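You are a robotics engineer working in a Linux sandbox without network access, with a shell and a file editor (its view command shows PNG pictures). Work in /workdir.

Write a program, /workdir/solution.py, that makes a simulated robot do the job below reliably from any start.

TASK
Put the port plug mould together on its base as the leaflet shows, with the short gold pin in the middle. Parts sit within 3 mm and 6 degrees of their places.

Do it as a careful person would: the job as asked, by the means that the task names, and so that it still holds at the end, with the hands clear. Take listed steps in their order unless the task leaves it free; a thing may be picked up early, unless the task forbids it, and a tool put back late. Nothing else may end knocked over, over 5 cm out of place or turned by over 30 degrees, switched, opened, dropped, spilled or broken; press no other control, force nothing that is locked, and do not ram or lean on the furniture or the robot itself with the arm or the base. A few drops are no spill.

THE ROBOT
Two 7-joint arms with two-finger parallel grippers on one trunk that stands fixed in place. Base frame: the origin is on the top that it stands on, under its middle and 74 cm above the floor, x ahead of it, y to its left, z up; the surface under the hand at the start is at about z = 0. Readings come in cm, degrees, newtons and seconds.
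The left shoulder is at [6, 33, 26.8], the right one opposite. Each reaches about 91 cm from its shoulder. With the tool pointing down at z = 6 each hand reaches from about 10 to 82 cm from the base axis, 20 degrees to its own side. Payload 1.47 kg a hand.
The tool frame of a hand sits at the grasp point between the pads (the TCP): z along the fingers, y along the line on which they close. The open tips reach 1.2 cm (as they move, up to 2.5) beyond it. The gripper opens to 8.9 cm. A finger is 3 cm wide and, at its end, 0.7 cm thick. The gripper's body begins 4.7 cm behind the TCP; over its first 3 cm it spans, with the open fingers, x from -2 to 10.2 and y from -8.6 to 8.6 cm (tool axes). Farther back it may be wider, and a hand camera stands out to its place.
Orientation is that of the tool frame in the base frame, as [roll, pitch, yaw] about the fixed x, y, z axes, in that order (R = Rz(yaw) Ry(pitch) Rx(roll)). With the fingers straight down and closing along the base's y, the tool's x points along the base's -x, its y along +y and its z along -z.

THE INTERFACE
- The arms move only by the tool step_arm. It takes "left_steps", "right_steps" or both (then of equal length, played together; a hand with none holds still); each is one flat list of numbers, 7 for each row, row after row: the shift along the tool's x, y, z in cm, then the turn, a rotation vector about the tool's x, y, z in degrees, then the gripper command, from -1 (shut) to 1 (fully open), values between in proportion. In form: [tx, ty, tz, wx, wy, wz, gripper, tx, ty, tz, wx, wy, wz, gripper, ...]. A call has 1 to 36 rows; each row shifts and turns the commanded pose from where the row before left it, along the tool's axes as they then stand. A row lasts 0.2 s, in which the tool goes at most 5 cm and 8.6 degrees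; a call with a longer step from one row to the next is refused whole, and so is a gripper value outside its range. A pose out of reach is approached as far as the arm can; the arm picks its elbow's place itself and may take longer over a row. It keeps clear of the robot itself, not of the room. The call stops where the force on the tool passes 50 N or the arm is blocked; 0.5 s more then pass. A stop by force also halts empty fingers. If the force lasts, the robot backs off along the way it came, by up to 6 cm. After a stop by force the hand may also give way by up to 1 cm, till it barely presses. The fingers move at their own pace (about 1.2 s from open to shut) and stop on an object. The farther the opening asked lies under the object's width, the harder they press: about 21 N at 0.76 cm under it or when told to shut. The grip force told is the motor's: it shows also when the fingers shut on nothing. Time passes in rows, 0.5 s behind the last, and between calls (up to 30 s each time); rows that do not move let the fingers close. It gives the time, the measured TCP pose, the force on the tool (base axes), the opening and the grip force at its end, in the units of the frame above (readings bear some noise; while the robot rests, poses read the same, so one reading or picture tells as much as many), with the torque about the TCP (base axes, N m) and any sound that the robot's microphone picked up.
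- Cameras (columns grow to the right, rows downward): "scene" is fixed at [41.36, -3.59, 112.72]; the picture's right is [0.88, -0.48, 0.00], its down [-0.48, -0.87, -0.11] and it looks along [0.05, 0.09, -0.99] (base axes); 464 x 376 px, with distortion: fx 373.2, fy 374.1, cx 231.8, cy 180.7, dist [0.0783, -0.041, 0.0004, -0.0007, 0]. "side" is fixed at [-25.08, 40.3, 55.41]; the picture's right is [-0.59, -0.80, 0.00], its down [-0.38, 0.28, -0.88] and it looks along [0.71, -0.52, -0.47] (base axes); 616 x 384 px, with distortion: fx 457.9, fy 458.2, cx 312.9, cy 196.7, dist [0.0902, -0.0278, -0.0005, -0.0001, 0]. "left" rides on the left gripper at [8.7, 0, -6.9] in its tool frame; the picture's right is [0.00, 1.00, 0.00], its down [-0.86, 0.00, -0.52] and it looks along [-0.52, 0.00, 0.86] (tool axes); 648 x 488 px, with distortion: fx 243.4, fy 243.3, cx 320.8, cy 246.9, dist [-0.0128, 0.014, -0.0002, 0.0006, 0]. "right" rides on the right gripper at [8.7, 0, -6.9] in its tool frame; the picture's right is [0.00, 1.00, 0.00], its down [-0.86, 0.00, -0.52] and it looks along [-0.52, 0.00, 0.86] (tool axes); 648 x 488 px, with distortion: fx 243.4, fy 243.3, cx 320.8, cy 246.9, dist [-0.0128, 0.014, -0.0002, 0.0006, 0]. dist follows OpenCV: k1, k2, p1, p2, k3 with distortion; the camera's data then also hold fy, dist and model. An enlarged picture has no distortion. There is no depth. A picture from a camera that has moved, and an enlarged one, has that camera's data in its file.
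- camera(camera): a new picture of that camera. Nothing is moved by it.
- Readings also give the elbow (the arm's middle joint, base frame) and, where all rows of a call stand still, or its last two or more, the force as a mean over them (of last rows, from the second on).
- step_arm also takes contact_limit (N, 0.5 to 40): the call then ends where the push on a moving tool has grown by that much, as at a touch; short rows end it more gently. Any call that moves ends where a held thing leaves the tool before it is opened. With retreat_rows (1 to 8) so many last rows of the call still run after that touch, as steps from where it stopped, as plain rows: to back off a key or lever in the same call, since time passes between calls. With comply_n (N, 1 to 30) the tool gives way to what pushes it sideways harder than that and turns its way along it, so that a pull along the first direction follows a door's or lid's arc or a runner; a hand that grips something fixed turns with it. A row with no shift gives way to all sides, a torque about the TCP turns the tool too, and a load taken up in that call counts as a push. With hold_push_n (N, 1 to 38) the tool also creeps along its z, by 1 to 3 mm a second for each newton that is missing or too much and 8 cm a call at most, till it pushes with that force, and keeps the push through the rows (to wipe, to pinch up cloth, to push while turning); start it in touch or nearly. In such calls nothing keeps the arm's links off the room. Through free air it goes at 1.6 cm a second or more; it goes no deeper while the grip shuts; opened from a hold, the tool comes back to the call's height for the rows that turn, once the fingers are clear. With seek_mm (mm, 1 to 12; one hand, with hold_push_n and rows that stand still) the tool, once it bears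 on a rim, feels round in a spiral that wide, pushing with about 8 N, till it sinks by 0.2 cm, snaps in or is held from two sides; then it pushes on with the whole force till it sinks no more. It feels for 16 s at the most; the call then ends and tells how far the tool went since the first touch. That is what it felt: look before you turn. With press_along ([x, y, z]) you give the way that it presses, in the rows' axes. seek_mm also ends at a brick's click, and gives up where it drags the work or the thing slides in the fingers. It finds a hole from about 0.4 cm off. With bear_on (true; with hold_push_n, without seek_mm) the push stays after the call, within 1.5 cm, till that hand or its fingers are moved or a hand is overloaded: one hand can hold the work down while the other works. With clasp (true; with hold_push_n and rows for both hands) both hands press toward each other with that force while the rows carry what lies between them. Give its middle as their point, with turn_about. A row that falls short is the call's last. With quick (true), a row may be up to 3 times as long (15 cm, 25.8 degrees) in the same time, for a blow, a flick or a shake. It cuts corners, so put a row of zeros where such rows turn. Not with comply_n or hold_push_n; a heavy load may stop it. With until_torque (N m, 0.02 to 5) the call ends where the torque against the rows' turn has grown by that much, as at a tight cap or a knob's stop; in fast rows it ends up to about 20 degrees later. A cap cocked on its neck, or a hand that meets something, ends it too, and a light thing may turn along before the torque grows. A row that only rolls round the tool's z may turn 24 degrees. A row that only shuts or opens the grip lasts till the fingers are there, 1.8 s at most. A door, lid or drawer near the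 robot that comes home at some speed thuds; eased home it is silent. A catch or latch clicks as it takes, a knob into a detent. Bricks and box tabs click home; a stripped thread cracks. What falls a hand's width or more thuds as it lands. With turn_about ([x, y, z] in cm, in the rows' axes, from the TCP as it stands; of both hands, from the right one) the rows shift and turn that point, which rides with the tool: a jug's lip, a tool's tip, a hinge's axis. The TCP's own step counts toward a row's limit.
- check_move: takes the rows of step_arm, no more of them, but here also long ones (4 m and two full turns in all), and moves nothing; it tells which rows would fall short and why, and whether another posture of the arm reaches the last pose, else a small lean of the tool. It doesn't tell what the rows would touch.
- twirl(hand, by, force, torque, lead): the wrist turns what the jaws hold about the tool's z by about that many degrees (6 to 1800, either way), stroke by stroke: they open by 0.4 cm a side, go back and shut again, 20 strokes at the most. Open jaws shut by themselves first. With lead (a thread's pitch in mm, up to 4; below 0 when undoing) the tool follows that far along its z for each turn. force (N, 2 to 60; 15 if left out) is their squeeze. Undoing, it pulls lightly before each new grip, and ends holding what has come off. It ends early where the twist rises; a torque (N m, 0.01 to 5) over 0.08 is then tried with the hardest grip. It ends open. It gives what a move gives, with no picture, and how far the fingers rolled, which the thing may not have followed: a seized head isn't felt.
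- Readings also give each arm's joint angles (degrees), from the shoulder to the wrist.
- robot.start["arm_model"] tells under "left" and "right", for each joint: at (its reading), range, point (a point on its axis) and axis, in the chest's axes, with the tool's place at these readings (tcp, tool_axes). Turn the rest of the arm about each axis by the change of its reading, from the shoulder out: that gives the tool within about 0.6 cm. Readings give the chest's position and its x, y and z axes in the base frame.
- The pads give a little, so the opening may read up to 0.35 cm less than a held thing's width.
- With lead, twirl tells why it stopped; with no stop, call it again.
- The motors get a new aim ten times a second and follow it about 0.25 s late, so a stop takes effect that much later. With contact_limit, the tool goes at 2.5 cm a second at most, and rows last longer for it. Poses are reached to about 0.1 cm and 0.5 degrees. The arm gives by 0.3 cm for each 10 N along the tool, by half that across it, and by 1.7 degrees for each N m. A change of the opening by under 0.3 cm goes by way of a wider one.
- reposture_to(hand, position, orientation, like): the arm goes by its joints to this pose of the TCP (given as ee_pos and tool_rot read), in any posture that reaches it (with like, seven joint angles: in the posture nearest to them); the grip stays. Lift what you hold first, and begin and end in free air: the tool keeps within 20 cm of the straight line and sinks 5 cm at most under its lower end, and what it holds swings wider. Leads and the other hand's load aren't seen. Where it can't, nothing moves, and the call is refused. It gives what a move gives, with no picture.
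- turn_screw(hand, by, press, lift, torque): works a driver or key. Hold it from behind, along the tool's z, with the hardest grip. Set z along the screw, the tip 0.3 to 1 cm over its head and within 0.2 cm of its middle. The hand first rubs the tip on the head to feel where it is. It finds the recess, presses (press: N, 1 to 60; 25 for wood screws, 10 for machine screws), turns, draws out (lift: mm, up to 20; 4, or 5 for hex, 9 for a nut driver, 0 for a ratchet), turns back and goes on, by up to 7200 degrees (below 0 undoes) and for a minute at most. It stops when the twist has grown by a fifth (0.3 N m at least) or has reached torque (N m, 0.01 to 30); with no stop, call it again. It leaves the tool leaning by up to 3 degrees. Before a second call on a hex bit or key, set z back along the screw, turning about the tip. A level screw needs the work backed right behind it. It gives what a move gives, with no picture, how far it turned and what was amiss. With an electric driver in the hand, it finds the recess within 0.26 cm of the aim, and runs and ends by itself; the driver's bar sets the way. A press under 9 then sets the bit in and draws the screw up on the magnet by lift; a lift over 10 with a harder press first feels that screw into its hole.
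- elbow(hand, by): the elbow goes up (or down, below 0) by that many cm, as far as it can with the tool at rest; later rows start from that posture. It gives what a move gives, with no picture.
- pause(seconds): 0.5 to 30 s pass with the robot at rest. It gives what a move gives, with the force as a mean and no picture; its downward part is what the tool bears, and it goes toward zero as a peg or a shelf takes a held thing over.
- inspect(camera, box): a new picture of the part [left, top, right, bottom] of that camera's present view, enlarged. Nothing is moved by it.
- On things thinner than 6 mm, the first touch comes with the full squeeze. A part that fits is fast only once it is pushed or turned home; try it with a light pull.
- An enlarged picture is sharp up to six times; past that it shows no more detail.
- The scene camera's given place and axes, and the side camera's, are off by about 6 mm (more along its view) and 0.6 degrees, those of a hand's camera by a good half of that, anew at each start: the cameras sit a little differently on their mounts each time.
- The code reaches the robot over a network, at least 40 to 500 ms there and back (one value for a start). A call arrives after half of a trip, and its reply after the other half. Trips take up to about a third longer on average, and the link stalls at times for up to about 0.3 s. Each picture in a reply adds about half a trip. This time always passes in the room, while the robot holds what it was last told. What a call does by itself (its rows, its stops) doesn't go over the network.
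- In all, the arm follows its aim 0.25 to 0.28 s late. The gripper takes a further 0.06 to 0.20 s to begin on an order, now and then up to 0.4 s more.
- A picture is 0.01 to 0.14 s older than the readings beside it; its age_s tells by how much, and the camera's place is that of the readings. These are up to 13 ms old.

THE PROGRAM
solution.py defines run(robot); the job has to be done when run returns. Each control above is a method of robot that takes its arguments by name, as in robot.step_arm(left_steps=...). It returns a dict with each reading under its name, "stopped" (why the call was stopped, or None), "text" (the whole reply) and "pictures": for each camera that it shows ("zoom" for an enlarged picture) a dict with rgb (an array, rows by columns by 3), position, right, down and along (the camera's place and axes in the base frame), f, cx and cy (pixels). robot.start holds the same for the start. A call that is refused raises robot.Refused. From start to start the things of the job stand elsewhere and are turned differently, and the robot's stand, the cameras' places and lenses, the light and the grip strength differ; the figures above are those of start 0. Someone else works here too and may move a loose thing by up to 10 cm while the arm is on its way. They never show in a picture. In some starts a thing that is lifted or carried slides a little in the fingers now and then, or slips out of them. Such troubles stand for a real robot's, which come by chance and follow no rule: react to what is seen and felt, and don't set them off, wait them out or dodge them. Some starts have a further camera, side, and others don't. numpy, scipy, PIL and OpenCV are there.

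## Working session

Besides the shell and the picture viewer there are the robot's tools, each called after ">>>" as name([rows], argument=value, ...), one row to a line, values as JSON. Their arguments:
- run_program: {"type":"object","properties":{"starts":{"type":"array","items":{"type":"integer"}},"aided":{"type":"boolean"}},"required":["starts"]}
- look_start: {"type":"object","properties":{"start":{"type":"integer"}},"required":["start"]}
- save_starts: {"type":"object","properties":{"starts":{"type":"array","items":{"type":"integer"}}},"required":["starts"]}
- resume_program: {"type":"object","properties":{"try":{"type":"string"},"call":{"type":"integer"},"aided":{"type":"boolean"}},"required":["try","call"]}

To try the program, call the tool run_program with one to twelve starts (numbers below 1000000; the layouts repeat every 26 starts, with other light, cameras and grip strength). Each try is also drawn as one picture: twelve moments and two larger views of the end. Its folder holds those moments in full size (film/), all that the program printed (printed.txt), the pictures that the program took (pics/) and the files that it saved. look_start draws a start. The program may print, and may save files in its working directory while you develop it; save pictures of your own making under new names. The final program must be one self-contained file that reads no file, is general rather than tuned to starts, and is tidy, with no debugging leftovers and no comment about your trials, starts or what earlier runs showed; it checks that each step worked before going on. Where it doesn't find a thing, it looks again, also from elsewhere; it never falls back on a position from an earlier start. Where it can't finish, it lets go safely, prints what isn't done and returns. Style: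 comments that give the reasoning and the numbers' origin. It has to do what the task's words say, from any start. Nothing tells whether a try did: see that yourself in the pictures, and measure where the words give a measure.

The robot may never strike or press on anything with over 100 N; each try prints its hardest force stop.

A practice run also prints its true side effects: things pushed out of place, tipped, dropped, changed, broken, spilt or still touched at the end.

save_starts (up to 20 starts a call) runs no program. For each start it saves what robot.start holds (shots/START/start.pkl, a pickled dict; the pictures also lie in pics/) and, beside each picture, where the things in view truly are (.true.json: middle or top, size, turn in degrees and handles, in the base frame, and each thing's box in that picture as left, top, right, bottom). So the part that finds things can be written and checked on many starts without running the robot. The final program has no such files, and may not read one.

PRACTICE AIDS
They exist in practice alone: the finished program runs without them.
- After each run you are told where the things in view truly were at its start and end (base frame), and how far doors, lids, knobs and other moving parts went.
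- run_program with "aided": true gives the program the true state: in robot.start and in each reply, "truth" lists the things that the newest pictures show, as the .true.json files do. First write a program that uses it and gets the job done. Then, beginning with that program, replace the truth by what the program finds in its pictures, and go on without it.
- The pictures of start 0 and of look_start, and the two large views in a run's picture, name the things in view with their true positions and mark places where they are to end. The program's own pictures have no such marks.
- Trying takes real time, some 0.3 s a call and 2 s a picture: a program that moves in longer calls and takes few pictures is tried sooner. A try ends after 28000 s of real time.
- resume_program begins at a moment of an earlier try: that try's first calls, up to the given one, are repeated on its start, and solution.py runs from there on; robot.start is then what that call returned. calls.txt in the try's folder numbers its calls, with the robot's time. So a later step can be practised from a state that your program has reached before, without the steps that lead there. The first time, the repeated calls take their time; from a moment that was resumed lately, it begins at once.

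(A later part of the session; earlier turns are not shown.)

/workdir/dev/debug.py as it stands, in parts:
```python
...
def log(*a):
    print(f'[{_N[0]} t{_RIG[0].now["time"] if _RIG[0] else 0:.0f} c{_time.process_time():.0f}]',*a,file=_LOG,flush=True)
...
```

```bash
cd /workdir; for s in 16 20 10; do echo == $s; grep -E "TRIAL" runs/014_start$s/log.txt | sed 's/^\[\([0-9]*\)[^]]*\] TRIAL/\1/; s/array//g; s/stopped in row/STOP/; s/(left hand).*//; s/(right hand).*//' | cut -c1-220; done; grep -h TEXT runs/014_start16/log.txt | head -3 | cut -c1-900
```

```text
== 16
110 ejector plate a (0, 0) before [ 0.   -0.03] after [ 0.01 -0.02 -0.8 ] rot [0.01 0.27 0.14] F [-0.78  0.21 -0.6 ] dt2.3  
114 ejector plate a (0.13, 0) before [ 0.1  -0.04] after [ 0.07 -0.02 -0.76] rot [-0.09 -0.13  0.14] F [-1.27 -0.43 -0.4 ] dt2.3  
118 ejector plate a (0, -0.13) before [-0.03 -0.17] after [-0.   -0.08 -0.81] rot [ 0.41 -0.13 -0.36] F [-0.71  0.85 -0.5 ] dt2.4  
122 ejector plate a (-0.13, 0.13) before [-0.11  0.12] after [-0.11  0.1  -0.08] rot [-0.19  0.07  0.24] F [ 0.57 -0.85 -0.5 ] dt1.8  STOP 6 
127 ejector plate b (0, 0) before [0.02 0.05] after [ 0.01 -0.01 -0.82] rot [-0.19  0.07  0.24] F [-0.78 -0.5  -1.2 ] dt1.9  the hand fell short
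131 ejector plate b (0.13, 0) before [0.14 0.1 ] after [ 0.07 -0.02 -0.66] rot [ 0.11  0.07 -0.06] F [-0.63 -0.78  0.3 ] dt1.9  the hand fell short
135 ejector plate b (0, -0.13) before [-0.04 -0.07] after [-0.   -0.09 -0.84] rot [ 0.11  0.07 -0.06] F [-0.92  0.91 -1.  ] dt1.9  the hand fell short
139 ejector plate b (-0.13, 0.13) before [-0.11  0.1 ] after [-0.17  0.21 -0.01] rot [0.01 0.17 0.14] F [-0.36  0.78  5.2 ] dt2.0  
145 ejector plate c (0, 0) before [-0.05  0.05] after [ 0.1  -0.01 -0.84] rot [-0.19  0.07  0.14] F [-0.78 -0.5  -1.2 ] dt3.4 (([ 0.04, -0.04, -0.36]), ([-0.71, -0.14,  0.2 ])) 
150 ejector plate c (0.13, 0) before [ 0.19 -0.04] after [ 0.1  -0.02 -0.84] rot [ 0.11 -0.13  0.14] F [-4.66 -1.86  1.1 ] dt3.4 (([ 0.1 ,  0.01, -0.16]), ([-2.25, -1.99,  3.1 ])) 
155 ejector plate c (0, -0.13) before [ 0.  -0.1] after [ 0.02 -0.13 -0.82] rot [ 0.21 -0.33  0.14] F [-1.13  0.56 -0.2 ] dt3.4 (([ 0.  , -0.13, -0.33]), ([-0.36,  2.19,  0.2 ])) 
160 ejector plate c (-0.13, 0.13) before [-0.1   0.19] after [-0.03 -0.01 -0.22] rot [0.11 0.17 0.14] F [ 1.35 -1.62  0.6 ] dt3.6 (([-0.08,  0.04, -0.17]), ([ 1.7 , -0.27,  2.7 ])) STOP 4 
202 gold pin a (0, 0) before [-0.01  0.01] after [ 0.03  0.09 -0.39] rot [-0.07  0.16 -0.2 ] F [ 0.43 -0.71  0.6 ] dt2.4  STOP 7 
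206 gold pin a (0.13, 0) before [0.22 0.08] after [ 0.13  0.18 -0.4 ] rot [-0.07  0.06 -0.3 ] F [-0.56 -1.56  3.7 ] dt2.1  
210 gold pin a (0, -0.13) before [ 0.03 -0.24] after [ 0.04 -0.06 -0.41] rot [-0.07  0.05  0.3 ] F [ 1.42 -1.13  5.1 ] dt2.0  
214 gold pin a (-0.13, 0.13) before [-0.18  0.12] after [-0.13  0.21 -0.42] rot [ 0.02 -0.45 -0.31] F [ 0.85 -1.13  5.7 ] dt2.2  
219 gold pin b (0, 0) before [-0.01 -0.03] after [-0.04  0.05 -0.4 ] rot [0.03 0.05 0.19] F [-0.14 -1.13  3.9 ] dt1.9  the hand fell short
223 gold pin b (0.13, 0) before [0.06 0.09] after [ 0.06  0.09 -0.41] rot [-0.07  0.06 -0.2 ] F [ 0.29 -1.98  5.4 ] dt1.9  the hand fell short
227 gold pin b (0, -0.13) before [ 0.03 -0.19] after [ 0.02 -0.07 -0.4 ] rot [-0.07  0.05  0.2 ] F [ 1.06 -0.77  4.3 ] dt2.0  the hand fell short
231 gold pin b (-0.13, 0.13) before [-0.1  0.1] after [-0.11  0.17 -0.45] rot [ 0.02 -0.45 -0.31] F [ 0.64 -0.78  3.9 ] dt1.8  the hand fell short
237 gold pin c (0, 0) before [-0.01 -0.  ] after [-0.1  -0.01 -0.48] rot [0.03 0.35 0.19] F [-0.99  0.84 -0.8 ] dt3.2 (([-0.13, -0.05, -0.25]), ([-0.14, -0.57, -1.  ])) 
242 gold pin c (0.13, 0) before [ 0.04 -0.07] after [ 0.03  0.02 -0.44] rot [-0.07  0.05  0.2 ] F [ 0.64 -1.77  5.2 ] dt3.3 (([ 0.06, -0.07, -0.31]), ([ 0.29, -0.85, -0.8 ])) 
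247 gold pin c (0, -0.13) before [-0.06 -0.24] after [-0.1  -0.08 -0.68] rot [ 0.03 -0.25 -0.21] F [-1.    1.27  0.1 ] dt3.2 (([-0.03, -0.17, -0.32]), ([ 0.28,  0.  , -1.2 ])) 
252 gold pin c (-0.13, 0.13) before [-0.14  0.12] after [-0.18  0.15 -0.44] rot [ 0.03 -0.15 -0.01] F [ 0.57 -0.56  3.1 ] dt3.2 (([-0.17,  0.12, -0.4 ]), ([-0. , -0. , -0.5])) 
343 retainer plate a (0, 0) before [-0.    0.02] after [-0.03  0.05 -0.85] rot [-0.02 -0.04  0.24] F [-0.71 -0.43 -1.6 ] dt2.3  
347 retainer plate a (0.13, 0) before [0.13 0.04] after [ 0.14  0.01 -0.77] rot [-0.12 -0.14 -0.26] F [-0.71  1.41 -0.7 ] dt2.3  
351 retainer plate a (0, -0.13) before [ 0.05 -0.08] after [ 0.05 -0.05 -0.73] rot [-0.12 -0.14  0.24] F [-0.71  0.28 -0.9 ] dt2.5  
355 retainer plate a (-0.13, 0.13) before [-0.13  0.11] after [-0.1   0.25  0.08] rot [ 0.68  0.06 -0.26] F [-0.57  0.14  2.  ] dt1.9  STOP 6 
361 retainer plate c (0, 0) before [0.02 0.02] after [-0.01  0.02 -0.9 ] rot [ 0.18  0.16 -0.26] F [-0.92  0.07  0.3 ] dt3.4 (([-0.01,  0.1 , -0.33]), ([ 0.57, -0.14, -0.2 ])) 
366 retainer plate c (0.13, 0) before [0.14 0.07] after [ 0.21  0.09 -0.81] rot [ 0.18  0.16 -0.26] F [-0.64  0.78  0.3 ] dt3.5 (([ 0.11,  0.02, -0.3 ]), ([-0.78, -0.21, -0.4 ])) 
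371 retainer plate c (0, -0.13) before [-0.  -0.1] after [ 0.02 -0.08 -0.81] rot [ 0.08 -0.14  0.04] F [-0.99 -0.   -1.  ] dt3.4 (([0.01, 0.07, 0.04]), ([ 0.21, -0.21,  6.3 ])) 
376 retainer plate c (-0.13, 0.13) before [-0.07  0.14] after [-0.17  0.44  0.05] rot [ 0.58 -0.14  0.04] F [ 1.06 -0.78 12.6 ] dt3.4 (([-0.18,  0.28,  0.11]), ([ 0.14, -0.28,  5.5 ])) the hand fell short
== 20
97 ejector plate a (0, 0) before [-0.01  0.01] after [-0.04 -0.05 -0.02] rot [-0.38  0.26  0.09] F [ 0.43 -2.54  0.7 ] dt1.5  STOP 5 
101 ejector plate a (0.13, 0) before [0.14 0.03] after [0.17 0.06 0.11] rot [-0.28  0.16 -0.01] F [ 0.22 -1.48  0.8 ] dt1.9  STOP 6 
105 ejector plate a (0, -0.13) before [-0.02 -0.05] after [-0.04 -0.14 -0.81] rot [ 0.02 -0.04  0.09] F [ 0.43 -0.71  0.7 ] dt2.3  
109 ejector plate a (-0.13, 0.13) before [-0.14  0.13] after [-0.16  0.21  0.12] rot [ 0.02  0.06 -0.01] F [ 0.71 -0.99  1.7 ] dt1.7  STOP 6 
114 ejector plate b (0, 0) before [-0.06  0.14] after [-0.04  0.19  0.09] rot [ 0.12 -0.04 -0.01] F [ 0.29 -1.84  5.8 ] dt1.9  
118 ejector plate b (0.13, 0) before [ 0.13 -0.  ] after [0.12 0.05 0.08] rot [ 0.02 -0.04 -0.01] F [ 0.08 -1.91  6.4 ] dt1.9  
122 ejector plate b (0, -0.13) before [-0.03 -0.17] after [-0.04 -0.16 -0.89] rot [ 0.02 -0.04 -0.01] F [ 1.35 -0.77  0.4 ] dt1.9  the hand fell short
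126 ejector plate b (-0.13, 0.13) before [-0.11  0.05] after [-0.17  0.19  0.09] rot [ 0.02 -0.04  0.09] F [-1.27 -1.14  5.7 ] dt1.9  
132 ejector plate c (0, 0) before [0.04 0.06] after [-0.04 -0.12 -0.79] rot [-0.18 -0.04  0.19] F [-1.9  -3.05  2.1 ] dt3.3 (([-0.04, -0.14, -0.28]), ([ 0.15, -3.39,  0.8 ])) 
137 ejector plate c (0.13, 0) before [0.19 0.07] after [0.1  0.05 0.06] rot [-0.08 -0.04  0.09] F [-0.49 -0.64  0.4 ] dt3.5 (([0.15, 0.09, 0.09]), ([ 1.42, -1.98,  6.6 ])) STOP 4 
142 ejector plate c (0, -0.13) before [-0.01 -0.14] after [-0.05 -0.16 -0.57] rot [-0.08 -0.04  0.09] F [-0.28 -0.28  1.3 ] dt3.4 (([ 0.02, -0.12, -0.03]), ([ 0.57, -1.27,  0.8 ])) 
147 ejector plate c (-0.13, 0.13) before [-0.17  0.07] after [-0.11  0.22  0.05] rot [ 0.02 -0.04  0.09] F [-0.64 -0.36  1.9 ] dt3.6 (([-0.09,  0.24,  0.05]), ([-0.07, -1.06,  5.1 ])) STOP 4 
190 gold pin a (0, 0) before [ 0.01 -0.06] after [-0.    0.12  0.08] rot [-0.04 -0.23  0.12] F [-0.14  0.28  1.6 ] dt1.7  STOP 6 
194 gold pin a (0.13, 0) before [0.13 0.07] after [0.1  0.15 0.06] rot [-0.04 -0.23  0.12] F [-0.36  2.05  1.4 ] dt1.7  STOP 6 
198 gold pin a (0, -0.13) before [-0.01 -0.03] after [-0.01  0.03  0.06] rot [-0.04 -0.23  0.12] F [0.28 0.28 1.3 ] dt1.9  STOP 6 
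202 gold pin a (-0.13, 0.13) before [-0.12  0.22] after [-0.13  0.33  0.04] rot [-0.04 -0.23  0.12] F [0.28 0.99 2.3 ] dt1.7  STOP 6 
207 gold pin b (0, 0) before [-0.07  0.21] after [-0.11  0.25  0.05] rot [ 0.16 -0.13  0.21] F [0.42 0.43 5.4 ] dt1.9  
211 gold pin b (0.13, 0) before [0.1  0.05] after [0.02 0.13 0.05] rot [ 0.16 -0.13  0.21] F [0.99 0.85 3.9 ] dt1.8  
215 gold pin b (0, -0.13) before [ 0.02 -0.1 ] after [-0.01 -0.04  0.04] rot [ 0.46  0.27 -0.29] F [0.49 0.64 4.9 ] dt1.9  
219 gold pin b (-0.13, 0.13) before [-0.18  0.04] after [-0.16  0.15  0.04] rot [-0.44  0.07  0.12] F [ 0.36 -0.92  6.5 ] dt1.9  
225 gold pin c (0, 0) before [-0.   -0.01] after [-0.06  0.16 -0.02] rot [0.36 0.27 0.21] F [ 2.41 -2.82 14.5 ] dt3.2 (([-0.04,  0.12,  0.06]), ([0.42, 0.28, 6.4 ])) the hand fell short
230 gold pin c (0.13, 0) before [ 0.25 -0.09] after [ 0.08  0.15 -0.14] rot [-0.34 -0.03  0.22] F [ 0.57 -2.69 15.6 ] dt3.1 (([ 0.13,  0.1 , -0.02]), ([ 0.85, -2.4 ,  8.2 ])) 
235 gold pin c (0, -0.13) before [-0.01 -0.12] after [-0.02 -0.09 -0.17] rot [-0.14 -0.03  0.12] F [-0.43  0.99  1.2 ] dt3.6 (([-0.01, -0.06, -0.16]), ([-1.2 ,  0.49,  5.8 ])) STOP 3 
240 gold pin c (-0.13, 0.13) before [-0.14  0.08] after [-0.1   0.17 -0.15] rot [-0.04 -0.13  0.12] F [ 1.56 -1.55  9.8 ] dt3.2 (([-0.09,  0.17, -0.14]), ([0.85, 0.43, 2.8 ])) 
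== 10
117 ejector plate a (0, 0) before [ 0.01 -0.02] after [-0.04  0.04 -0.75] rot [-0.03  0.03  0.19] F [-0.9 -0.6  0.5] dt2.6  
121 ejector plate a (0.13, 0) before [0.16 0.06] after [-0.02  0.12 -0.67] rot [-0.13  0.23 -0.41] F [-2.4  -0.19  0.1 ] dt2.6  
125 ejector plate a (0, -0.13) before [ 0.05 -0.12] after [-0.1  -0.23 -0.  ] rot [-0.03  0.13  0.19] F [ 1.2 -0.5  2.7] dt2.3  STOP 7 
129 ejector plate a (-0.13, 0.13) before [-0.13  0.09] after [-0.09  0.11 -0.98] rot [-0.03 -0.07  0.19] F [1.3 0.1 0.1] dt2.5  
134 ejector plate b (0, 0) before [-0.01 -0.02] after [-0.05  0.02 -0.87] rot [-0.03  0.03  0.09] F [ 0.6  0.9 -1. ] dt2.1  the hand fell short
138 ejector plate b (0.13, 0) before [0.26 0.08] after [ 0.19 -0.   -0.01] rot [-0.23  0.03  0.19] F [-0.3  0.6  4.8] dt2.1  
142 ejector plate b (0, -0.13) before [ 0.08 -0.04] after [ 0.    0.01 -0.7 ] rot [ 0.07  0.23 -0.01] F [-2.1  1.5  0.2] dt2.1  the hand fell short
146 ejector plate b (-0.13, 0.13) before [-0.12  0.16] after [-0.1   0.11 -1.19] rot [-0.03  0.13  0.09] F [1.  0.4 0.5] dt2.1  the hand fell short
152 ejector plate c (0, 0) before [-0.04  0.01] after [ 0.    0.02 -0.68] rot [ 0.07  0.13 -0.01] F [-1.1  1.7 -0.5] dt3.9 (([-0.03,  0.01, -0.2 ]), ([ 0.7,  1.9, -0.7])) 
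157 ejector plate c (0.13, 0) before [ 0.1  -0.01] after [ 0.    0.1  -0.69] rot [-0.03  0.43 -0.01] F [-3.8   1.01  0.9 ] dt4.1 (([ 0.05,  0.05, -0.15]), ([-1.6,  0.3,  1.9])) 
162 ejector plate c (0, -0.13) before [ 0.04 -0.15] after [-0.05 -0.   -0.77] rot [ 0.17  0.03 -0.01] F [0.71 3.5  0.7 ] dt3.9 (([-0.09, -0.03, -0.22]), ([-0.49,  3.  ,  1.7 ])) 
167 ejector plate c (-0.13, 0.13) before [-0.18  0.12] after [-0.14  0.1  -0.71] rot [-0.04 -0.07 -0.41] F [ 0.7 -0.4  0.3] dt3.8 (([-0.14,  0.1 , -0.34]), ([ 1. , -0.5, -0.9])) 
205 gold pin a (0, 0) before [0.05 0.06] after [-0.02  0.08 -0.32] rot [ 0.03 -0.02 -0.2 ] F [ 2.  -0.5  5.9] dt2.3  
209 gold pin a (0.13, 0) before [0.13 0.08] after [ 0.08  0.09 -0.31] rot [ 0.03  0.08 -0.2 ] F [0.2 0.2 3.4] dt2.4  
213 gold pin a (0, -0.13) before [-0.09 -0.28] after [-0.16 -0.16 -0.32] rot [0.13 0.48 0.1 ] F [ 1.6 -0.6  5.8] dt2.4  
217 gold pin a (-0.13, 0.13) before [-0.22  0.06] after [-0.22  0.09 -0.32] rot [ 0.03 -0.02 -0.  ] F [ 1.4 -0.9  3.8] dt2.3  
222 gold pin b (0, 0) before [-0.05  0.05] after [-0.09  0.16 -0.33] rot [-0.07 -0.02 -0.01] F [ 1.2 -2.   4.9] dt2.1  the hand fell short
226 gold pin b (0.13, 0) before [0.12 0.11] after [ 0.03  0.15 -0.32] rot [0.33 0.28 0.  ] F [0.5 0.2 6.3] dt2.1  the hand fell short
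230 gold pin b (0, -0.13) before [ 0.01 -0.19] after [-0.1  -0.1  -0.32] rot [-0.07 -0.02 -0.01] F [ 1.9 -1.   4.9] dt2.1  the hand fell short
234 gold pin b (-0.13, 0.13) before [-0.12  0.1 ] after [-0.21  0.1  -0.3 ] rot [-0.07 -0.12 -0.01] F [ 1.3 -1.1  6.4] dt2.1  
240 gold pin c (0, 0) before [0.01 0.05] after [-0.14  0.04 -0.32] rot [ 0.03  0.08 -0.  ] F [ 0.5 -0.   4.9] dt3.7 (([ 0.  , -0.05, -0.3 ]), ([ 0.9, -0.8, -0.5])) 
245 gold pin c (0.13, 0) before [ 0.11 -0.06] after [ 0.05  0.11 -0.35] rot [ 0.03  0.08 -0.  ] F [-0.1 -1.5  5.3] dt3.8 (([ 0.1 ,  0.08, -0.21]), ([ 0.3,  0.1, -0.4])) 
250 gold pin c (0, -0.13) before [ 0.02 -0.04] after [ 0.03 -0.04 -0.32] rot [ 0.13  0.18 -0.  ] F [ 1.1 -0.6  4.8] dt3.7 (([ 0.08, -0.07, -0.31]), ([ 0.7, -0.2,  0.1])) 
255 gold pin c (-0.13, 0.13) before [-0.04  0.19] after [-0.13  0.13 -0.32] rot [ 0.03  0.08 -0.  ] F [ 1.1 -1.3  6.7] dt3.7 (([-0.01,  0.02, -0.31]), ([ 0.7, -0.1,  1.1])) 
[114 t128 c17] TEXT time: 126.8 | left_ee_pos: [34.73, 14.17, 7.98] | left_tool_rot: [-179.9, -0.2, -135.0] | left_force: [0.1, -0.5, -1.7] | left_torque: [0.01, -0.04, -0.01] | left_gripper_width: 5.61 | left_gripper_force: 27.4 | left_joint angles: [32.7, -8.2, 0.4, 153.8, 0.5, 34.3, -102.2] | left_elbow: [6.67, 32.44, 56.73] | right_ee_pos: [45.25, -22.4, 59.04] | right_tool_rot: [179.9, -9.9, 15.1] | right_force: [0.3, 0.4, -0.2] | right_torque: [-0.02, 0.01, -0.02] | right_gripper_width: 8.88 | right_gripper_force: 0.0 | right_joint angles: [22.5, 0.2, -7.4, 54.8, 0.0, 115.1, 0.0] | right_elbow: [11.03, -31.38, 55.98] | left joints allow a turn about the tool's z of: [70.0, -280.0] | chest position: [-0.01, -0.01, 26.8] | chest axes: [[1.0, 0.0, 0.0], [0.0, 1.0, 0.0], [0.0, 0.0, 1.0]]
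[131 t150 c17] TEXT time: 148.6 | left_ee_pos: [34.73, 14.17, 8.08] | left_tool_rot: [-179.7, 0.0, -135.2] | left_force: [-0.4, 0.8, -1.9] | left_mean force: [-0.3, 0.78, -1.09] | left_torque: [0.05, 0.03, 0.04] | left_gripper_width: 5.61 | left_gripper_force: 28.1 | left_joint angles: [32.6, -8.6, 0.7, 154.0, 0.2, 34.3, -102.1] | left_elbow: [6.5, 32.47, 56.52] | right_ee_pos: [45.25, -22.4, 59.04] | right_tool_rot: [179.9, -9.9, 15.1] | right_force: [0.2, -0.1, 0.4] | right_mean force: [0.05, -0.05, 0.21] | right_torque: [-0.04, -0.02, 0.0] | right_gripper_width: 8.88 | right_gripper_force: 0.0 | right_joint angles: [22.5, 0.2, -7.4, 54.8, 0.0, 115.1, 0.0] | right_elbow: [11.03, -31.38, 55.98] | left joints allow a turn about the tool's z of: [70.0, -280.0] | chest position: [-0.01, -0.01, 26.8] | chest axes: [[1.0, 0.0, 0.0], [0.0, 1.0, 0.0], [0.0, 0.0, 1.0]]
[150 t174 c17] TEXT time: 172.9 | left_ee_pos: [34.71, 14.16, 7.9] | left_tool_rot: [-179.7, -0.2, -135.0] | left_force: [1.0, 3.4, -1.0] | left_torque: [0.13, -0.06, -0.04] | left_gripper_width: 5.61 | left_gripper_force: 27.8 | left_joint angles: [32.5, -8.2, 0.7, 154.1, 0.7, 33.9, -102.4] | left_elbow: [6.57, 32.3, 56.65] | right_ee_pos: [45.25, -22.4, 59.04] | right_tool_rot: [179.9, -9.9, 15.1] | right_force: [-0.1, 0.8, -1.1] | right_torque: [0.01, 0.0, 0.0] | right_gripper_width: 8.88 | right_gripper_force: 0.0 | right_joint angles: [22.5, 0.2, -7.4, 54.8, 0.0, 115.1, 0.0] | right_elbow: [11.03, -31.38, 55.98] | left joints allow a turn about the tool's z of: [70.0, -280.0] | chest position: [-0.01, -0.01, 26.8] | chest axes: [[1.0, 0.0, 0.0], [0.0, 1.0, 0.0], [0.0, 0.0, 1.0]]
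```

```bash
cd /workdir; cat > tmp/ev.sh <<'EOF'
#!/bin/bash
# events of a run
grep -E "=== MOVE|SETBACK|gripped|SLID|lowered|seated|REFUSED|reply|NOTE" /workdir/runs/$1/log.txt | sed 's/ c[0-9]*\]/]/' | cut -c1-${2:-190}
EOF
chmod +x tmp/ev.sh; tmp/ev.sh 014_start0
```

```text
[60 t46] === MOVE cover plate left (69.23,-3.79,-0.15 yaw165.8 lean0.0) tool (69.13,-3.76,2.88 yaw-14.2 lean30.0) put
[69 t65] gripped cover plate 5.61 20.6 [ 0.04  0.   -0.09]
[72 t69] hold [-0.02  0.08  0.02] [ 0.    0.25 -0.17] 0.89 SLID
[84 t85] === MOVE ejector plate right (85.17,-6.72,-0.14 yaw88.6 lean0.0) tool (84.62,-7.02,4.09 yaw28.6 lean45.0) drag
[96 t112] SETBACK the hand fell short
[100 t119] === MOVE ejector plate right (71.37,-4.00,0.03 yaw88.4 lean0.0) tool (71.37,-4.00,2.39 yaw88.4 lean0.0) seat
[111 t136] gripped ejector plate 5.61 20.6 [0.03 0.   0.09]
[124 t152] lowered ejector plate (-0.01,-0.02,5.41 yaw0.1 lean0.2) off [0.   0.01] left 3.80 of 4.3 False [ 0.1  0.  -1.1]
[126 t156] lowered ejector plate (-0.03,-0.07,1.53 yaw0.1 lean0.1) off [0.02 0.07] left -0.07 of 4.3 False [2.3 0.2 3.4]
[130 t162] seated ejector plate [ 0.02 -0.01 -0.01] 0.9502762430939227 181 1.0
[130 t162] === MOVE gold pin left (27.34,-12.31,2.47 yaw-5.4 lean0.0) tool (27.34,-12.31,8.81 yaw-50.4 lean0.0) seat
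[141 t177] gripped gold pin 0.79 21.0 [-0.01  0.   -0.03]
[144 t180] hold [0.18 0.06 0.01] [-0.07  2.11  0.01] 0.69 SLID
[148 t187] hold [-0.23  0.04  0.02] [-0.1  -2.35 -0.  ] 1.00 SLID
[154 t193] lowered gold pin (0.02,0.09,2.74 yaw0.0 lean0.2) off [ 0.02 -0.09] left 0.37 of 0.4 True [0.4 0.2 0.3]
[157 t197] lowered gold pin (0.07,-0.04,2.73 yaw0.0 lean0.2) off [-0.02 -0.08] left 0.38 of 0.4 True [ 0.5 -0.4  0.6]
[160 t200] lowered gold pin (0.03,-0.03,2.74 yaw0.0 lean0.2) off [0.01 0.02] left 0.37 of 0.4 True [ 0.5 -0.6  0.9]
[163 t204] lowered gold pin (0.05,0.12,2.73 yaw0.0 lean0.2) off [-0.01 -0.12] left 0.36 of 0.4 True [-0.1 -1.1 -0.1]
[167 t207] lowered gold pin (0.04,-0.13,2.74 yaw0.0 lean0.1) off [-0.01  0.13] left 0.37 of 0.4 True [ 0.4 -0.4  0. ]
[170 t210] lowered gold pin (0.16,0.01,2.72 yaw0.0 lean0.1) off [-0.11 -0.02] left 0.35 of 0.4 True [ 1.1 -0.1 -0.1]
[173 t214] lowered gold pin (-0.07,0.04,2.74 yaw0.0 lean0.1) off [ 0.1  -0.05] left 0.37 of 0.4 True [ 0.6 -0.9  0.1]
[176 t217] lowered gold pin (0.09,-0.18,2.73 yaw0.0 lean0.1) off [-0.05  0.16] left 0.36 of 0.4 True [0.5 0.  1.1]
[177 t217] hold [-0.11 -0.01  0.  ] [ 0.04 -1.26  0.01] 1.00 SLID
[180 t221] lowered gold pin (0.26,0.10,2.30 yaw0.0 lean1.1) off [-0.03 -0.12] left 0.34 of 0.4 False [ 1.4 -0.8  0.5]
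[183 t224] lowered gold pin (0.13,0.08,2.71 yaw0.0 lean1.2) off [ 0.01 -0.11] left 0.34 of 0.4 True [ 0.9 -0.9  0.7]
[186 t228] lowered gold pin (0.05,0.01,2.73 yaw0.0 lean1.2) off [ 0.16 -0.07] left 0.34 of 0.4 True [ 0.  -0.8  1. ]
[189 t231] lowered gold pin (0.18,0.08,2.32 yaw0.0 lean1.3) off [-0.03 -0.11] left -0.05 of 0.4 False [-1.2 -2.4  1.7]
[193 t236] seated gold pin [-0.   -0.04  0.  ] 0.9315068493150684 73 1.0
[193 t236] === MOVE ejector pin left (31.74,-12.83,2.47 yaw-5.4 lean0.0) tool (31.74,-12.83,10.01 yaw-20.4 lean0.0) seat
[203 t247] gripped ejector pin 0.77 20.6 [-0.06  0.    0.01]
[206 t251] hold [ 0.23  0.08 -0.04] [-0.14  1.52  0.02] 0.68 SLID
[212 t260] hold [-0.2   0.01  0.02] [-0.05 -1.61  0.  ] 0.89 SLID
[216 t265] lowered ejector pin (-1.98,0.01,2.82 yaw-0.1 lean0.3) off [ 0.02 -0.02] left 0.45 of 0.4 True [-0.6 -0.1  1.4]
[219 t269] lowered ejector pin (-2.08,-0.08,2.81 yaw-0.1 lean0.3) off [ 0.09 -0.  ] left 0.45 of 0.4 True [-0.6  0.1  0.4]
[222 t272] lowered ejector pin (-1.95,-0.14,2.80 yaw-0.1 lean0.3) off [0.06 0.01] left 0.45 of 0.4 True [-1.3  0.5  0.4]
[225 t276] lowered ejector pin (-2.01,0.11,2.41 yaw-0.2 lean0.0) off [ 0.03 -0.16] left 0.04 of 0.4 False [-1.7 -0.6  3.1]
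[229 t281] seated ejector pin [ 0.   -0.05  0.  ] 0.9 70 0.7721519
[229 t281] === MOVE ejector pin left (22.76,-11.98,2.47 yaw-5.4 lean0.0) tool (22.76,-11.98,10.01 yaw-35.4 lean0.0) seat
[238 t294] gripped ejector pin 0.8 20.9 [-0.09  0.    0.05]
[241 t297] hold [ 0.04  0.1  -0.03] [-0.2   0.04 -0.01] 0.89 SLID
[251 t310] lowered ejector pin (2.08,-0.16,2.81 yaw-0.1 lean0.3) off [ 0.06 -0.06] left 0.44 of 0.4 True [-0.8  0.1  2. ]
[254 t314] lowered ejector pin (2.01,0.04,2.81 yaw-0.1 lean0.3) off [ 0.07 -0.1 ] left 0.43 of 0.4 True [0.2 0.  0.2]
[257 t317] lowered ejector pin (2.04,-0.08,2.81 yaw-0.1 lean0.3) off [0.04 0.02] left 0.44 of 0.4 True [0.2 0.1 1.9]
[260 t321] lowered ejector pin (1.95,0.08,2.80 yaw-0.1 lean0.3) off [ 0.12 -0.15] left 0.43 of 0.4 True [-0.1  0.5  0.7]
[264 t325] lowered ejector pin (1.96,-0.17,2.81 yaw-0.1 lean0.3) off [0.12 0.1 ] left 0.44 of 0.4 True [-0.2  0.3  0.8]
[267 t328] lowered ejector pin (2.16,-0.02,2.78 yaw-0.1 lean0.2) off [-0.1  -0.03] left 0.41 of 0.4 True [0.5 0.5 1.2]
[270 t332] lowered ejector pin (1.89,0.02,2.78 yaw-0.1 lean0.3) off [ 0.19 -0.09] left 0.41 of 0.4 True [-0.5 -0.1  0.8]
[273 t336] lowered ejector pin (2.05,-0.19,2.81 yaw-0.1 lean0.3) off [0.02 0.13] left 0.44 of 0.4 True [-0.4  0.5  1.4]
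[277 t339] lowered ejector pin (2.09,0.04,2.78 yaw-0.1 lean0.3) off [-0.03 -0.09] left 0.41 of 0.4 True [-0.3  0.9  1.1]
[280 t343] lowered ejector pin (1.82,-0.14,2.81 yaw-0.1 lean0.2) off [0.24 0.08] left 0.44 of 0.4 True [-0.6  1.1  0.2]
[283 t346] lowered ejector pin (2.04,-0.12,2.79 yaw-0.1 lean0.2) off [0.1  0.03] left 0.43 of 0.4 True [-0.7  0.3  1.4]
[286 t350] lowered ejector pin (2.11,-0.14,2.78 yaw-0.1 lean0.2) off [-0.06  0.09] left 0.41 of 0.4 True [-0.9 -0.1  1.2]
[287 t350] hold [-0.32 -0.02 -0.03] [ 0.07 -3.36  0.02] 0.90 SLID
[290 t354] lowered ejector pin (2.36,-0.06,2.80 yaw-0.1 lean3.5) off [ 0.11 -0.08] left 0.40 of 0.4 True [-0.2  0.1  1.4]
[293 t357] lowered ejector pin (2.25,-0.22,2.81 yaw-0.1 lean3.5) off [0.12 0.14] left 0.41 of 0.4 True [-0.8  0.7  1. ]
[294 t358] SETBACK the ejector pin doesn't go home
[299 t364] hold [-0.1  -0.01  0.  ] [ 0.08 -0.87  0.02] 0.92 SLID
[307 t374] lowered ejector pin (2.10,-0.05,2.79 yaw-0.1 lean0.2) off [ 0.08 -0.06] left 0.43 of 0.4 True [-0.4 -0.4 -0.1]
[310 t378] lowered ejector pin (2.06,-0.15,2.78 yaw-0.1 lean0.2) off [0.1  0.04] left 0.44 of 0.4 True [-0.3 -0.4  0.1]
[313 t381] lowered ejector pin (2.03,-0.10,2.79 yaw-0.1 lean0.2) off [0.04 0.04] left 0.42 of 0.4 True [-0.7  0.1 -0.7]
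[316 t385] lowered ejector pin (1.93,0.10,2.38 yaw-0.1 lean0.4) off [ 0.05 -0.13] left 0.01 of 0.4 False [-1.4  0.   3.4]
[320 t389] seated ejector pin [-0.02 -0.03 -0.  ] 0.9393939393939394 66 0.72
[320 t389] === MOVE retainer plate left (62.59,23.53,0.02 yaw152.3 lean0.0) tool (62.59,23.53,2.37 yaw-27.7 lean0.0) seat
[329 t403] gripped retainer plate 5.61 21.0 [-0.05  0.   -0.05]
[342 t417] lowered retainer plate (-0.01,-0.09,8.72 yaw-0.1 lean0.4) off [-0.01  0.07] left 5.91 of 6.4 False [1.5 0.2 1. ]
[344 t421] lowered retainer plate (0.04,0.17,2.82 yaw0.0 lean0.3) off [-0.05 -0.2 ] left 0.04 of 6.4 False [-0.9 -2.9  5.3]
[348 t427] seated retainer plate [-0.03 -0.01  0.02] 0.9555555555555556 90 1.0
[348 t427] === MOVE spring left (41.32,-11.47,-0.00 yaw-0.0 lean0.0) tool (41.32,-11.47,3.40 yaw-15.0 lean0.0) seat
[358 t439] gripped spring 1.56 21.1 [-0.01  0.    0.06]
[361 t443] hold [ 0.12  0.05 -0.1 ] [0.01 0.1  0.01] 0.78 SLID
[367 t450] hold [ 0.06  0.   -0.08] [ 0.01  0.96 -0.  ] 0.74 SLID
[371 t455] lowered spring (-3.73,0.09,5.42 yaw-0.1 lean0.2) off [ 0.02 -0.08] left 1.61 of 2.1 False [ 2.8 -1.4 -0.3]
[373 t458] lowered spring (-3.80,0.14,3.97 yaw-0.1 lean0.1) off [ 0.1  -0.14] left 0.17 of 2.1 False [-2.   0.9  8.1]
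[375 t459] lowered spring (-3.84,0.19,3.97 yaw-0.1 lean0.1) off [ 0.14 -0.18] left 0.17 of 2.1 False [-2.5  1.8  7.8]
[377 t461] lowered spring (-3.84,0.19,3.97 yaw-0.1 lean0.1) off [ 0.14 -0.19] left 0.17 of 2.1 False [-3.3  2.2  8.1]
[379 t463] lowered spring (-3.84,0.19,3.97 yaw-0.1 lean0.1) off [ 0.14 -0.19] left 0.17 of 2.1 False [-2.3  2.   8.5]
[381 t465] lowered spring (-3.86,0.20,3.97 yaw-0.1 lean0.1) off [ 0.14 -0.19] left 0.17 of 2.1 False [-3.2  2.   8.7]
[383 t467] lowered spring (-3.86,0.20,3.97 yaw-0.1 lean0.1) off [ 0.16 -0.2 ] left 0.17 of 2.1 False [-3.2  1.3  8.8]
[385 t468] lowered spring (-3.86,0.20,3.97 yaw-0.1 lean0.1) off [ 0.16 -0.2 ] left 0.17 of 2.1 False [-2.5  2.3  8.2]
[387 t470] lowered spring (-3.85,0.21,3.97 yaw-0.1 lean0.1) off [ 0.16 -0.2 ] left 0.17 of 2.1 False [-3.1  2.1  6.9]
[389 t472] lowered spring (-3.85,0.21,3.97 yaw-0.1 lean0.1) off [ 0.15 -0.21] left 0.17 of 2.1 False [-2.5  2.6  7.8]
[391 t474] lowered spring (-3.85,0.21,3.97 yaw-0.1 lean0.1) off [ 0.15 -0.21] left 0.17 of 2.1 False [-2.1  1.2  9.3]
[393 t476] lowered spring (-3.85,0.21,3.97 yaw-0.1 lean0.1) off [ 0.15 -0.21] left 0.17 of 2.1 False [-2.2  2.2  8.2]
[395 t478] lowered spring (-3.86,0.21,3.97 yaw-0.1 lean0.1) off [ 0.16 -0.21] left 0.17 of 2.1 False [-2.8  2.8  8.3]
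[397 t479] lowered spring (-3.86,0.21,3.97 yaw-0.2 lean0.1) off [ 0.16 -0.21] left 0.17 of 2.1 False [-3.1  2.4  7.7]
[397 t479] SETBACK the spring doesn't go home
[410 t494] lowered spring (-3.72,0.06,5.40 yaw-0.2 lean0.2) off [-0.01 -0.08] left 1.69 of 2.1 False [ 0.7 -2.  -0.1]
[412 t496] lowered spring (-3.78,0.10,3.96 yaw-0.1 lean0.1) off [ 0.08 -0.1 ] left 0.16 of 2.1 False [-1.7  0.7  6.9]
[416 t501] seated spring [ 0.   -0.07  0.  ] 0.9191919191919192 99 1.0
[416 t501] === MOVE spring left (32.47,3.18,-0.00 yaw-0.0 lean0.0) tool (32.47,3.18,3.40 yaw-45.0 lean0.0) seat
[425 t514] gripped spring 1.61 20.7 [-0.06  0.    0.05]
[430 t519] hold [ 0.08  0.04 -0.02] [ 0.    1.08 -0.  ] 0.67 SLID
[438 t529] lowered spring (3.81,0.08,5.44 yaw-0.2 lean0.2) off [-0.12 -0.08] left 1.65 of 2.1 False [-2.6 -2.   0.4]
[440 t531] lowered spring (3.81,0.13,3.77 yaw-0.1 lean0.5) off [-0.14 -0.13] left -0.03 of 2.1 False [-2.   0.6  4.6]
[444 t536] seated spring [ 0.01 -0.05  0.  ] 0.8947368421052632 76 1.0
[444 t536] === MOVE spacer block left (51.01,-11.98,-0.03 yaw133.7 lean0.0) tool (51.01,-11.98,5.39 yaw-46.3 lean0.0) seat
[453 t551] gripped spacer block 5.58 21.3 [ 0.02  0.   -0.02]
[456 t555] hold [ 0.21  0.04 -0.07] [0.02 1.96 0.01] 0.72 SLID
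[458 t556] hold [-0.2   0.06  0.09] [-0.03 -1.86  0.01] 1.00 SLID
[466 t563] lowered spacer block (-6.11,0.14,10.53 yaw-0.3 lean0.3) off [-0.07 -0.11] left 8.92 of 9.6 False [-1.  -2.3 -0.9]
[468 t568] lowered spacer block (-6.13,0.17,1.54 yaw-0.1 lean0.2) off [-0.08 -0.16] left -0.06 of 9.6 False [-3.3  1.9  3.5]
[472 t574] seated spacer block [-0.06 -0.04 -0.04] 0.8333333333333334 78 1.0
[472 t574] === MOVE spacer block left (25.40,-28.76,-0.03 yaw126.7 lean0.0) tool (25.26,-28.58,5.40 yaw126.7 lean15.0) seat
[481 t591] gripped spacer block 5.59 20.9 [-0.11  0.   -0.01]
[484 t595] hold [ 0.09  0.05 -0.03] [-0.03  0.18  0.11] 0.83 SLID
[494 t605] lowered spacer block (6.22,-0.01,10.70 yaw-179.9 lean0.2) off [-0.02  0.03] left 9.07 of 9.6 False [-0.1  0.3 -0.2]
[496 t611] lowered spacer block (6.19,-0.03,1.61 yaw-179.9 lean0.2) off [0.02 0.04] left 0.01 of 9.6 False [0.  0.  3.6]
[500 t617] seated spacer block [ 0.04 -0.03 -0.04] 0.9090909090909091 77 1.0
[500 t617] === MOVE core plate right (67.29,-15.25,-0.06 yaw-3.5 lean0.0) tool (67.28,-15.25,2.49 yaw-3.5 lean0.0) seat
[510 t633] gripped core plate 5.59 21.0 [ 0.05  0.   -0.  ]
[523 t645] lowered core plate (-0.10,0.03,10.81 yaw-0.1 lean0.2) off [ 0.09 -0.03] left 4.61 of 5.0 False [3.2 1.7 1.6]
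[525 t649] lowered core plate (-0.11,-0.01,6.21 yaw0.1 lean0.0) off [0.1  0.02] left 0.01 of 5.0 False [0.1 0.3 6.2]
[529 t655] seated core plate [-0.01  0.02  0.01] 0.9061032863849765 213 0.9353448
[529 t655] === MOVE core insert right (26.84,6.00,0.00 yaw0.0 lean0.0) tool (26.84,6.00,3.63 yaw30.0 lean0.0) seat
[539 t669] gripped core insert 1.61 21.2 [ 0.18  0.   -0.01]
[552 t684] lowered core insert (-1.98,-0.01,8.75 yaw-0.4 lean0.2) off [0.05 0.01] left 1.55 of 2.0 False [ 0.7 -0.9 -0.9]
[554 t686] lowered core insert (-1.99,-0.02,7.12 yaw-0.3 lean0.3) off [0.02 0.03] left -0.07 of 2.0 False [ 1.1 -0.6  2.3]
[558 t691] seated core insert [-0.04 -0.   -0.  ] 0.8961038961038961 77 1.0
[558 t691] === MOVE core insert right (14.34,5.11,-0.00 yaw0.0 lean0.0) tool (14.34,5.11,3.63 yaw45.0 lean0.0) seat
[569 t704] gripped core insert 1.6 21.0 [ 0.04  0.   -0.04]
[582 t720] lowered core insert (2.06,-0.05,8.73 yaw-0.2 lean0.1) off [-0.01  0.02] left 1.52 of 2.0 False [-0.2  0.7 -1. ]
[584 t722] lowered core insert (2.04,-0.07,7.08 yaw-0.2 lean0.1) off [0.01 0.03] left -0.12 of 2.0 False [-0.8  0.1  4.1]
[588 t726] seated core insert [-0.03  0.   -0.  ] 0.935064935064935 77 1.0
[588 t726] === MOVE cavity plate left (72.01,6.08,-0.08 yaw5.9 lean0.0) tool (72.01,6.08,2.59 yaw5.9 lean0.0) seat
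[598 t744] gripped cavity plate 5.61 20.6 [-0.17  0.    0.09]
[611 t756] lowered cavity plate (0.05,0.15,10.72 yaw-0.0 lean0.3) off [-0.06 -0.14] left 2.75 of 3.2 False [ 1.8 -2.6  0.1]
[613 t759] lowered cavity plate (0.03,0.13,7.98 yaw-0.0 lean0.2) off [-0.02 -0.12] left -0.02 of 3.2 False [1.  0.1 4.3]
[617 t764] seated cavity plate [-0.02 -0.05 -0.05] 0.903954802259887 177 0.99176955
[617 t764] === MOVE cover plate left (83.09,24.28,-0.09 yaw-179.9 lean0.1) tool (82.98,24.29,2.88 yaw0.2 lean30.0) seat
[626 t778] gripped cover plate 5.61 20.9 [-0.03  0.   -0.11]
[629 t781] hold [0.   0.08 0.02] [ 0.    0.43 -0.11] 0.94 SLID
[640 t793] lowered cover plate (-0.01,0.16,10.66 yaw-0.0 lean0.2) off [ 0.   -0.15] left 0.77 of 1.0 False [-1.6 -3.7 -0.7]
[643 t797] lowered cover plate (0.02,0.21,10.72 yaw-0.0 lean0.2) off [-0.01 -0.22] left 0.53 of 1.0 False [-0.4 -1.2  0.7]
[645 t799] lowered cover plate (0.00,0.25,10.16 yaw-0.0 lean0.3) off [ 0.   -0.26] left -0.04 of 1.0 False [-0.6 -0.8  5.6]
[649 t804] seated cover plate [-0.04 -0.05 -0.09] 1.0 184 0.96
[649 t804] === MOVE sprue bush left (31.40,8.00,0.00 yaw-0.0 lean0.0) tool (31.38,7.99,6.12 yaw30.0 lean0.0) seat
[658 t816] gripped sprue bush 2.56 21.0 [-0.11  0.    0.01]
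[661 t820] hold [ 0.09  0.09 -0.02] [-0.01  0.69 -0.01] 0.85 SLID
[671 t831] lowered sprue bush (-0.07,0.04,10.88 yaw29.9 lean0.1) off [ 0.02 -0.06] left 2.93 of 3.4 False [ 0.3  0.5 -0.1]
[673 t834] lowered sprue bush (-0.13,0.08,8.09 yaw29.9 lean0.1) off [ 0.07 -0.1 ] left 0.16 of 3.4 False [-1.8  1.1  5.9]
[677 t839] seated sprue bush [-0.   -0.03  0.  ] 0.8472222222222222 72 1.0
[677 t839] === MOVE locating ring left (41.27,15.91,0.01 yaw-0.0 lean0.0) tool (41.27,15.91,2.49 yaw45.0 lean0.0) seat
[686 t852] gripped locating ring 4.99 20.4 [-0.13  0.   -0.04]
[689 t856] hold [ 0.06  0.04 -0.06] [-0.01  1.29 -0.01] 0.77 SLID
[699 t866] lowered locating ring (-0.11,-0.04,12.05 yaw29.8 lean0.1) off [ 0.07 -0.05] left 0.66 of 1.2 False [-0.4 -0.4  0.3]
[701 t868] lowered locating ring (-0.23,0.07,11.48 yaw29.8 lean0.1) off [ 0.18 -0.15] left 0.14 of 1.2 False [ 1.1 -0.3  5.3]
[705 t873] seated locating ring [-0.08 -0.   -0.02] 0.8472222222222222 72 1.0
```

```bash
cd /workdir; for s in 16 10 18 9; do echo == $s; grep -E "=== MOVE|SETBACK|gripped|hold |lowered|seated|REFUSED|reply|NOTE" runs/014_start$s/log.txt | sed 's/ c[0-9]*\]/]/' | cut -c1-170 | awk '/MOVE gold/{f=1} f' | head -24; done
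```

```text
== 16
[172 t204] === MOVE gold pin left (31.11,-0.43,2.43 yaw29.4 lean0.0) tool (31.11,-0.43,8.81 yaw-150.6 lean0.0) seat
[185 t219] gripped gold pin 0.81 27.7 [0.05 0.   0.12]
[188 t223] hold [-0.    0.02 -0.  ] [-0.02 -0.    0.  ] 0.85 
[190 t226] hold [-0.11  0.03  0.49] [-0.03  4.27 -0.02] 0.65 SLID
[190 t226] SETBACK the gold pin has slid, so the fingers' way must be checked again
[193 t229] hold [-0.  0. -0.] [-0. -0. -0.] 0.60 
[195 t234] hold [0.   0.01 0.  ] [-0.01  0.   -0.  ] 0.72 
[197 t236] hold [-0.15  0.01 -0.03] [-0.   -2.1  -0.01] 0.83 SLID
[216 t261] hold [-0.    0.01 -0.  ] [-0.01  0.   -0.  ] 0.89 
[233 t282] hold [-0.  0. -0.] [-0.01  0.   -0.  ] 0.86 
[254 t308] hold [-0.01  0.   -0.  ] [-0.   -0.01  0.  ] 0.83 
[258 t314] lowered gold pin (-0.08,-0.12,2.18 yaw179.9 lean0.0) off [-0.02  0.04] left -0.09 of 0.4 False [0.7 1.  0. ]
[262 t319] seated gold pin [ 0.02  0.01 -0.  ] 0.9863013698630136 73 0.75
[262 t319] === MOVE ejector pin left (35.14,1.81,2.60 yaw29.4 lean0.0) tool (35.14,1.81,10.01 yaw-135.6 lean0.0) seat
[275 t333] gripped ejector pin 0.8 27.9 [0.05 0.   0.03]
[278 t337] hold [0.03 0.06 0.08] [-0.07  0.09  0.01] 1.00 SLID
[280 t340] hold [-0.  0. -0.] [ 0.01 -0.01  0.  ] 0.71 
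[282 t345] hold [0.   0.01 0.  ] [-0.01 -0.    0.  ] 0.88 
[284 t347] hold [0. 0. 0.] [-0.  0.  0.] 0.89 
[288 t352] lowered ejector pin (-1.94,-0.01,2.41 yaw-179.8 lean0.2) off [ 0.05 -0.03] left 0.09 of 0.4 False [-1.2  1.   4. ]
[292 t358] seated ejector pin [-0.05  0.05  0.  ] 0.9393939393939394 66 0.6756757
[292 t358] === MOVE ejector pin left (27.28,-2.64,2.60 yaw29.4 lean0.0) tool (27.28,-2.64,10.01 yaw-150.6 lean0.0) seat
[303 t372] gripped ejector pin 0.83 28.1 [-0.03  0.    0.05]
[306 t376] hold [0.02 0.07 0.01] [-0.08  0.3  -0.01] 0.95 SLID
== 10
[179 t268] === MOVE gold pin left (27.65,-11.48,2.59 yaw0.1 lean0.0) tool (27.65,-11.48,8.81 yaw-44.9 lean0.0) seat
[191 t291] gripped gold pin 0.78 27.5 [-0.01  0.    0.11]
[194 t296] hold [-0.32 -0.08  0.4 ] [0.14 1.34 0.05] 0.70 SLID
[196 t299] hold [-0.   -0.01 -0.  ] [ 0.01 -0.    0.  ] 0.89 
[198 t306] hold [ 0.   -0.01  0.  ] [0.01 0.   0.  ] 0.88 
[200 t308] hold [ 0.   -0.01  0.  ] [0.01 0.   0.  ] 0.90 
[219 t336] hold [ 0.   -0.01  0.  ] [0.01 0.   0.  ] 0.98 
[236 t361] hold [-0.   -0.01 -0.  ] [ 0.01 -0.    0.  ] 0.96 
[257 t392] hold [-0. -0. -0.] [ 0. -0.  0.] 0.96 
[261 t399] lowered gold pin (-0.08,0.03,2.43 yaw-0.1 lean0.2) off [ 0.05 -0.09] left 0.07 of 0.4 False [ 1.4 -0.2  2. ]
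[265 t404] seated gold pin [-0.05 -0.   -0.  ] 0.32432432432432434 74 0.2753623
[267 t408] seated gold pin [-0.02  0.03 -0.  ] 0.32432432432432434 74 0.3859649
[269 t411] seated gold pin [-0.02  0.02 -0.  ] 0.28378378378378377 74 0.3432836
[467 t613] SETBACK the gold pin is not to be found
== 18
[105 t106] === MOVE gold pin left (26.65,-5.81,2.35 yaw17.0 lean0.0) tool (26.65,-5.81,8.81 yaw17.0 lean0.0) seat
[116 t118] gripped gold pin 0.8 23.0 [-0.1   0.    0.04]
[119 t122] hold [-0.   -0.01 -0.  ] [ 0.01 -0.    0.  ] 0.30 
[121 t124] hold [-0.32 -0.08  0.42] [0.13 1.68 0.07] 0.86 SLID
[121 t124] SETBACK the gold pin has slid, so the fingers' way must be checked again
[124 t127] hold [ 0.   -0.02 -0.  ] [0.02 0.   0.  ] 0.88 
[126 t131] hold [ 0.01 -0.01  0.  ] [0.01 0.01 0.  ] 0.96 
[128 t133] hold [ 0.   -0.01  0.  ] [0. 0. 0.] 0.93 
[132 t137] lowered gold pin (-0.05,0.00,2.37 yaw-0.2 lean0.2) off [0.07 0.  ] left 0.04 of 0.4 False [-2.7 -0.5  3.3]
[136 t142] seated gold pin [-0.05 -0.01 -0.  ] 0.40540540540540543 74 0.65217394
[138 t145] seated gold pin [-0.03  0.05 -0.  ] 0.2972972972972973 74 0.2413793
[140 t147] seated gold pin [-0.04 -0.01 -0.  ] 0.33783783783783783 74 0.2835821
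[326 t270] SETBACK the gold pin is not to be found
[383 t302] === MOVE spacer block left (34.82,30.52,-0.04 yaw62.6 lean0.0) tool (34.82,30.52,5.39 yaw62.6 lean0.0) put
[400 t325] gripped spacer block 5.61 22.9 [-0.06  0.   -0.03]
[403 t330] hold [ 0.31 -0.04 -0.18] [ 0.01  1.32 -0.13] 0.71 SLID
[405 t332] hold [-0.   -0.01 -0.  ] [ 0.   -0.   -0.01] 0.77 
[423 t344] hold [-0.   -0.01  0.  ] [ 0.01 -0.   -0.01] 0.79 
[500 t390] === MOVE gold pin left (30.82,24.37,0.77 yaw-113.1 lean86.0) tool (32.80,29.01,2.95 yaw-113.1 lean54.0) put
[513 t399] SETBACK the gold pin is not where it was
[560 t433] SETBACK no way to take up the gold pin
[561 t440] SETBACK no way to take up the gold pin
[562 t446] SETBACK no way to take up the gold pin
[563 t451] SETBACK no way to take up the gold pin
== 9
[124 t152] === MOVE gold pin left (21.29,-12.07,2.37 yaw-2.1 lean0.0) tool (21.29,-12.07,8.81 yaw-32.1 lean0.0) seat
[134 t167] gripped gold pin 0.77 21.7 [-0.03  0.    0.01]
[137 t171] hold [0.   0.01 0.  ] [-0.01  0.   -0.  ] 0.30 
[139 t173] hold [0.11 0.05 0.84] [-0.1   0.91  0.01] 0.65 SLID
[139 t173] SETBACK the gold pin has slid, so the fingers' way must be checked again
[142 t176] hold [-0.    0.01 -0.  ] [-0.01  0.    0.  ] 0.72 
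[144 t182] hold [-0.12  0.07 -0.04] [-0.18 -1.16 -0.  ] 0.87 SLID
[146 t184] hold [-0.    0.01 -0.  ] [-0.02  0.   -0.  ] 0.89 
[150 t190] lowered gold pin (-0.13,0.14,2.44 yaw-0.3 lean0.3) off [ 0.05 -0.09] left 0.14 of 0.4 False [-1.7 -0.5  3.5]
[154 t194] seated gold pin [-0.02 -0.03  0.  ] 0.8904109589041096 73 1.0
[154 t194] === MOVE ejector pin left (25.76,-12.26,2.37 yaw-2.1 lean0.0) tool (25.76,-12.26,10.01 yaw-17.1 lean0.0) seat
[163 t208] gripped ejector pin 0.82 21.9 [-0.09  0.    0.01]
[166 t213] hold [-0.16  0.09  0.34] [-0.16  2.05 -0.06] 0.92 SLID
[168 t216] hold [-0.  0. -0.] [ 0. -0. -0.] 0.81 
[170 t222] hold [0. 0. 0.] [-0.  0. -0.] 0.92 
[172 t223] hold [ 0. -0.  0.] [ 0.01 -0.   -0.  ] 0.82 
[176 t229] lowered ejector pin (-2.08,0.06,2.48 yaw-0.3 lean0.2) off [ 0.01 -0.07] left 0.19 of 0.4 False [-0.6  1.6  3.2]
[179 t232] lowered ejector pin (-2.11,0.11,2.48 yaw-0.3 lean0.2) off [ 0.04 -0.12] left 0.19 of 0.4 False [-0.3  0.5  5.9]
[182 t236] lowered ejector pin (-2.12,0.07,2.48 yaw-0.3 lean0.2) off [ 0.06 -0.08] left 0.19 of 0.4 False [0.7 0.9 2.9]
[185 t240] lowered ejector pin (-2.04,0.09,2.46 yaw-0.3 lean0.2) off [-0.02 -0.09] left 0.17 of 0.4 False [0.1 0.5 5.2]
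[189 t245] seated ejector pin [-0.01  0.03  0.  ] 0.4411764705882353 68 0.5064935
[191 t248] seated ejector pin [-0.05  0.02 -0.  ] 0.21621621621621623 74 0.6666667
[193 t251] seated ejector pin [-0.04  0.02 -0.  ] 0.21311475409836064 61 0.49253732
[193 t251] === MOVE ejector pin left (16.76,-11.91,2.37 yaw-2.1 lean0.0) tool (16.76,-11.91,10.01 yaw-47.1 lean0.0) seat
```

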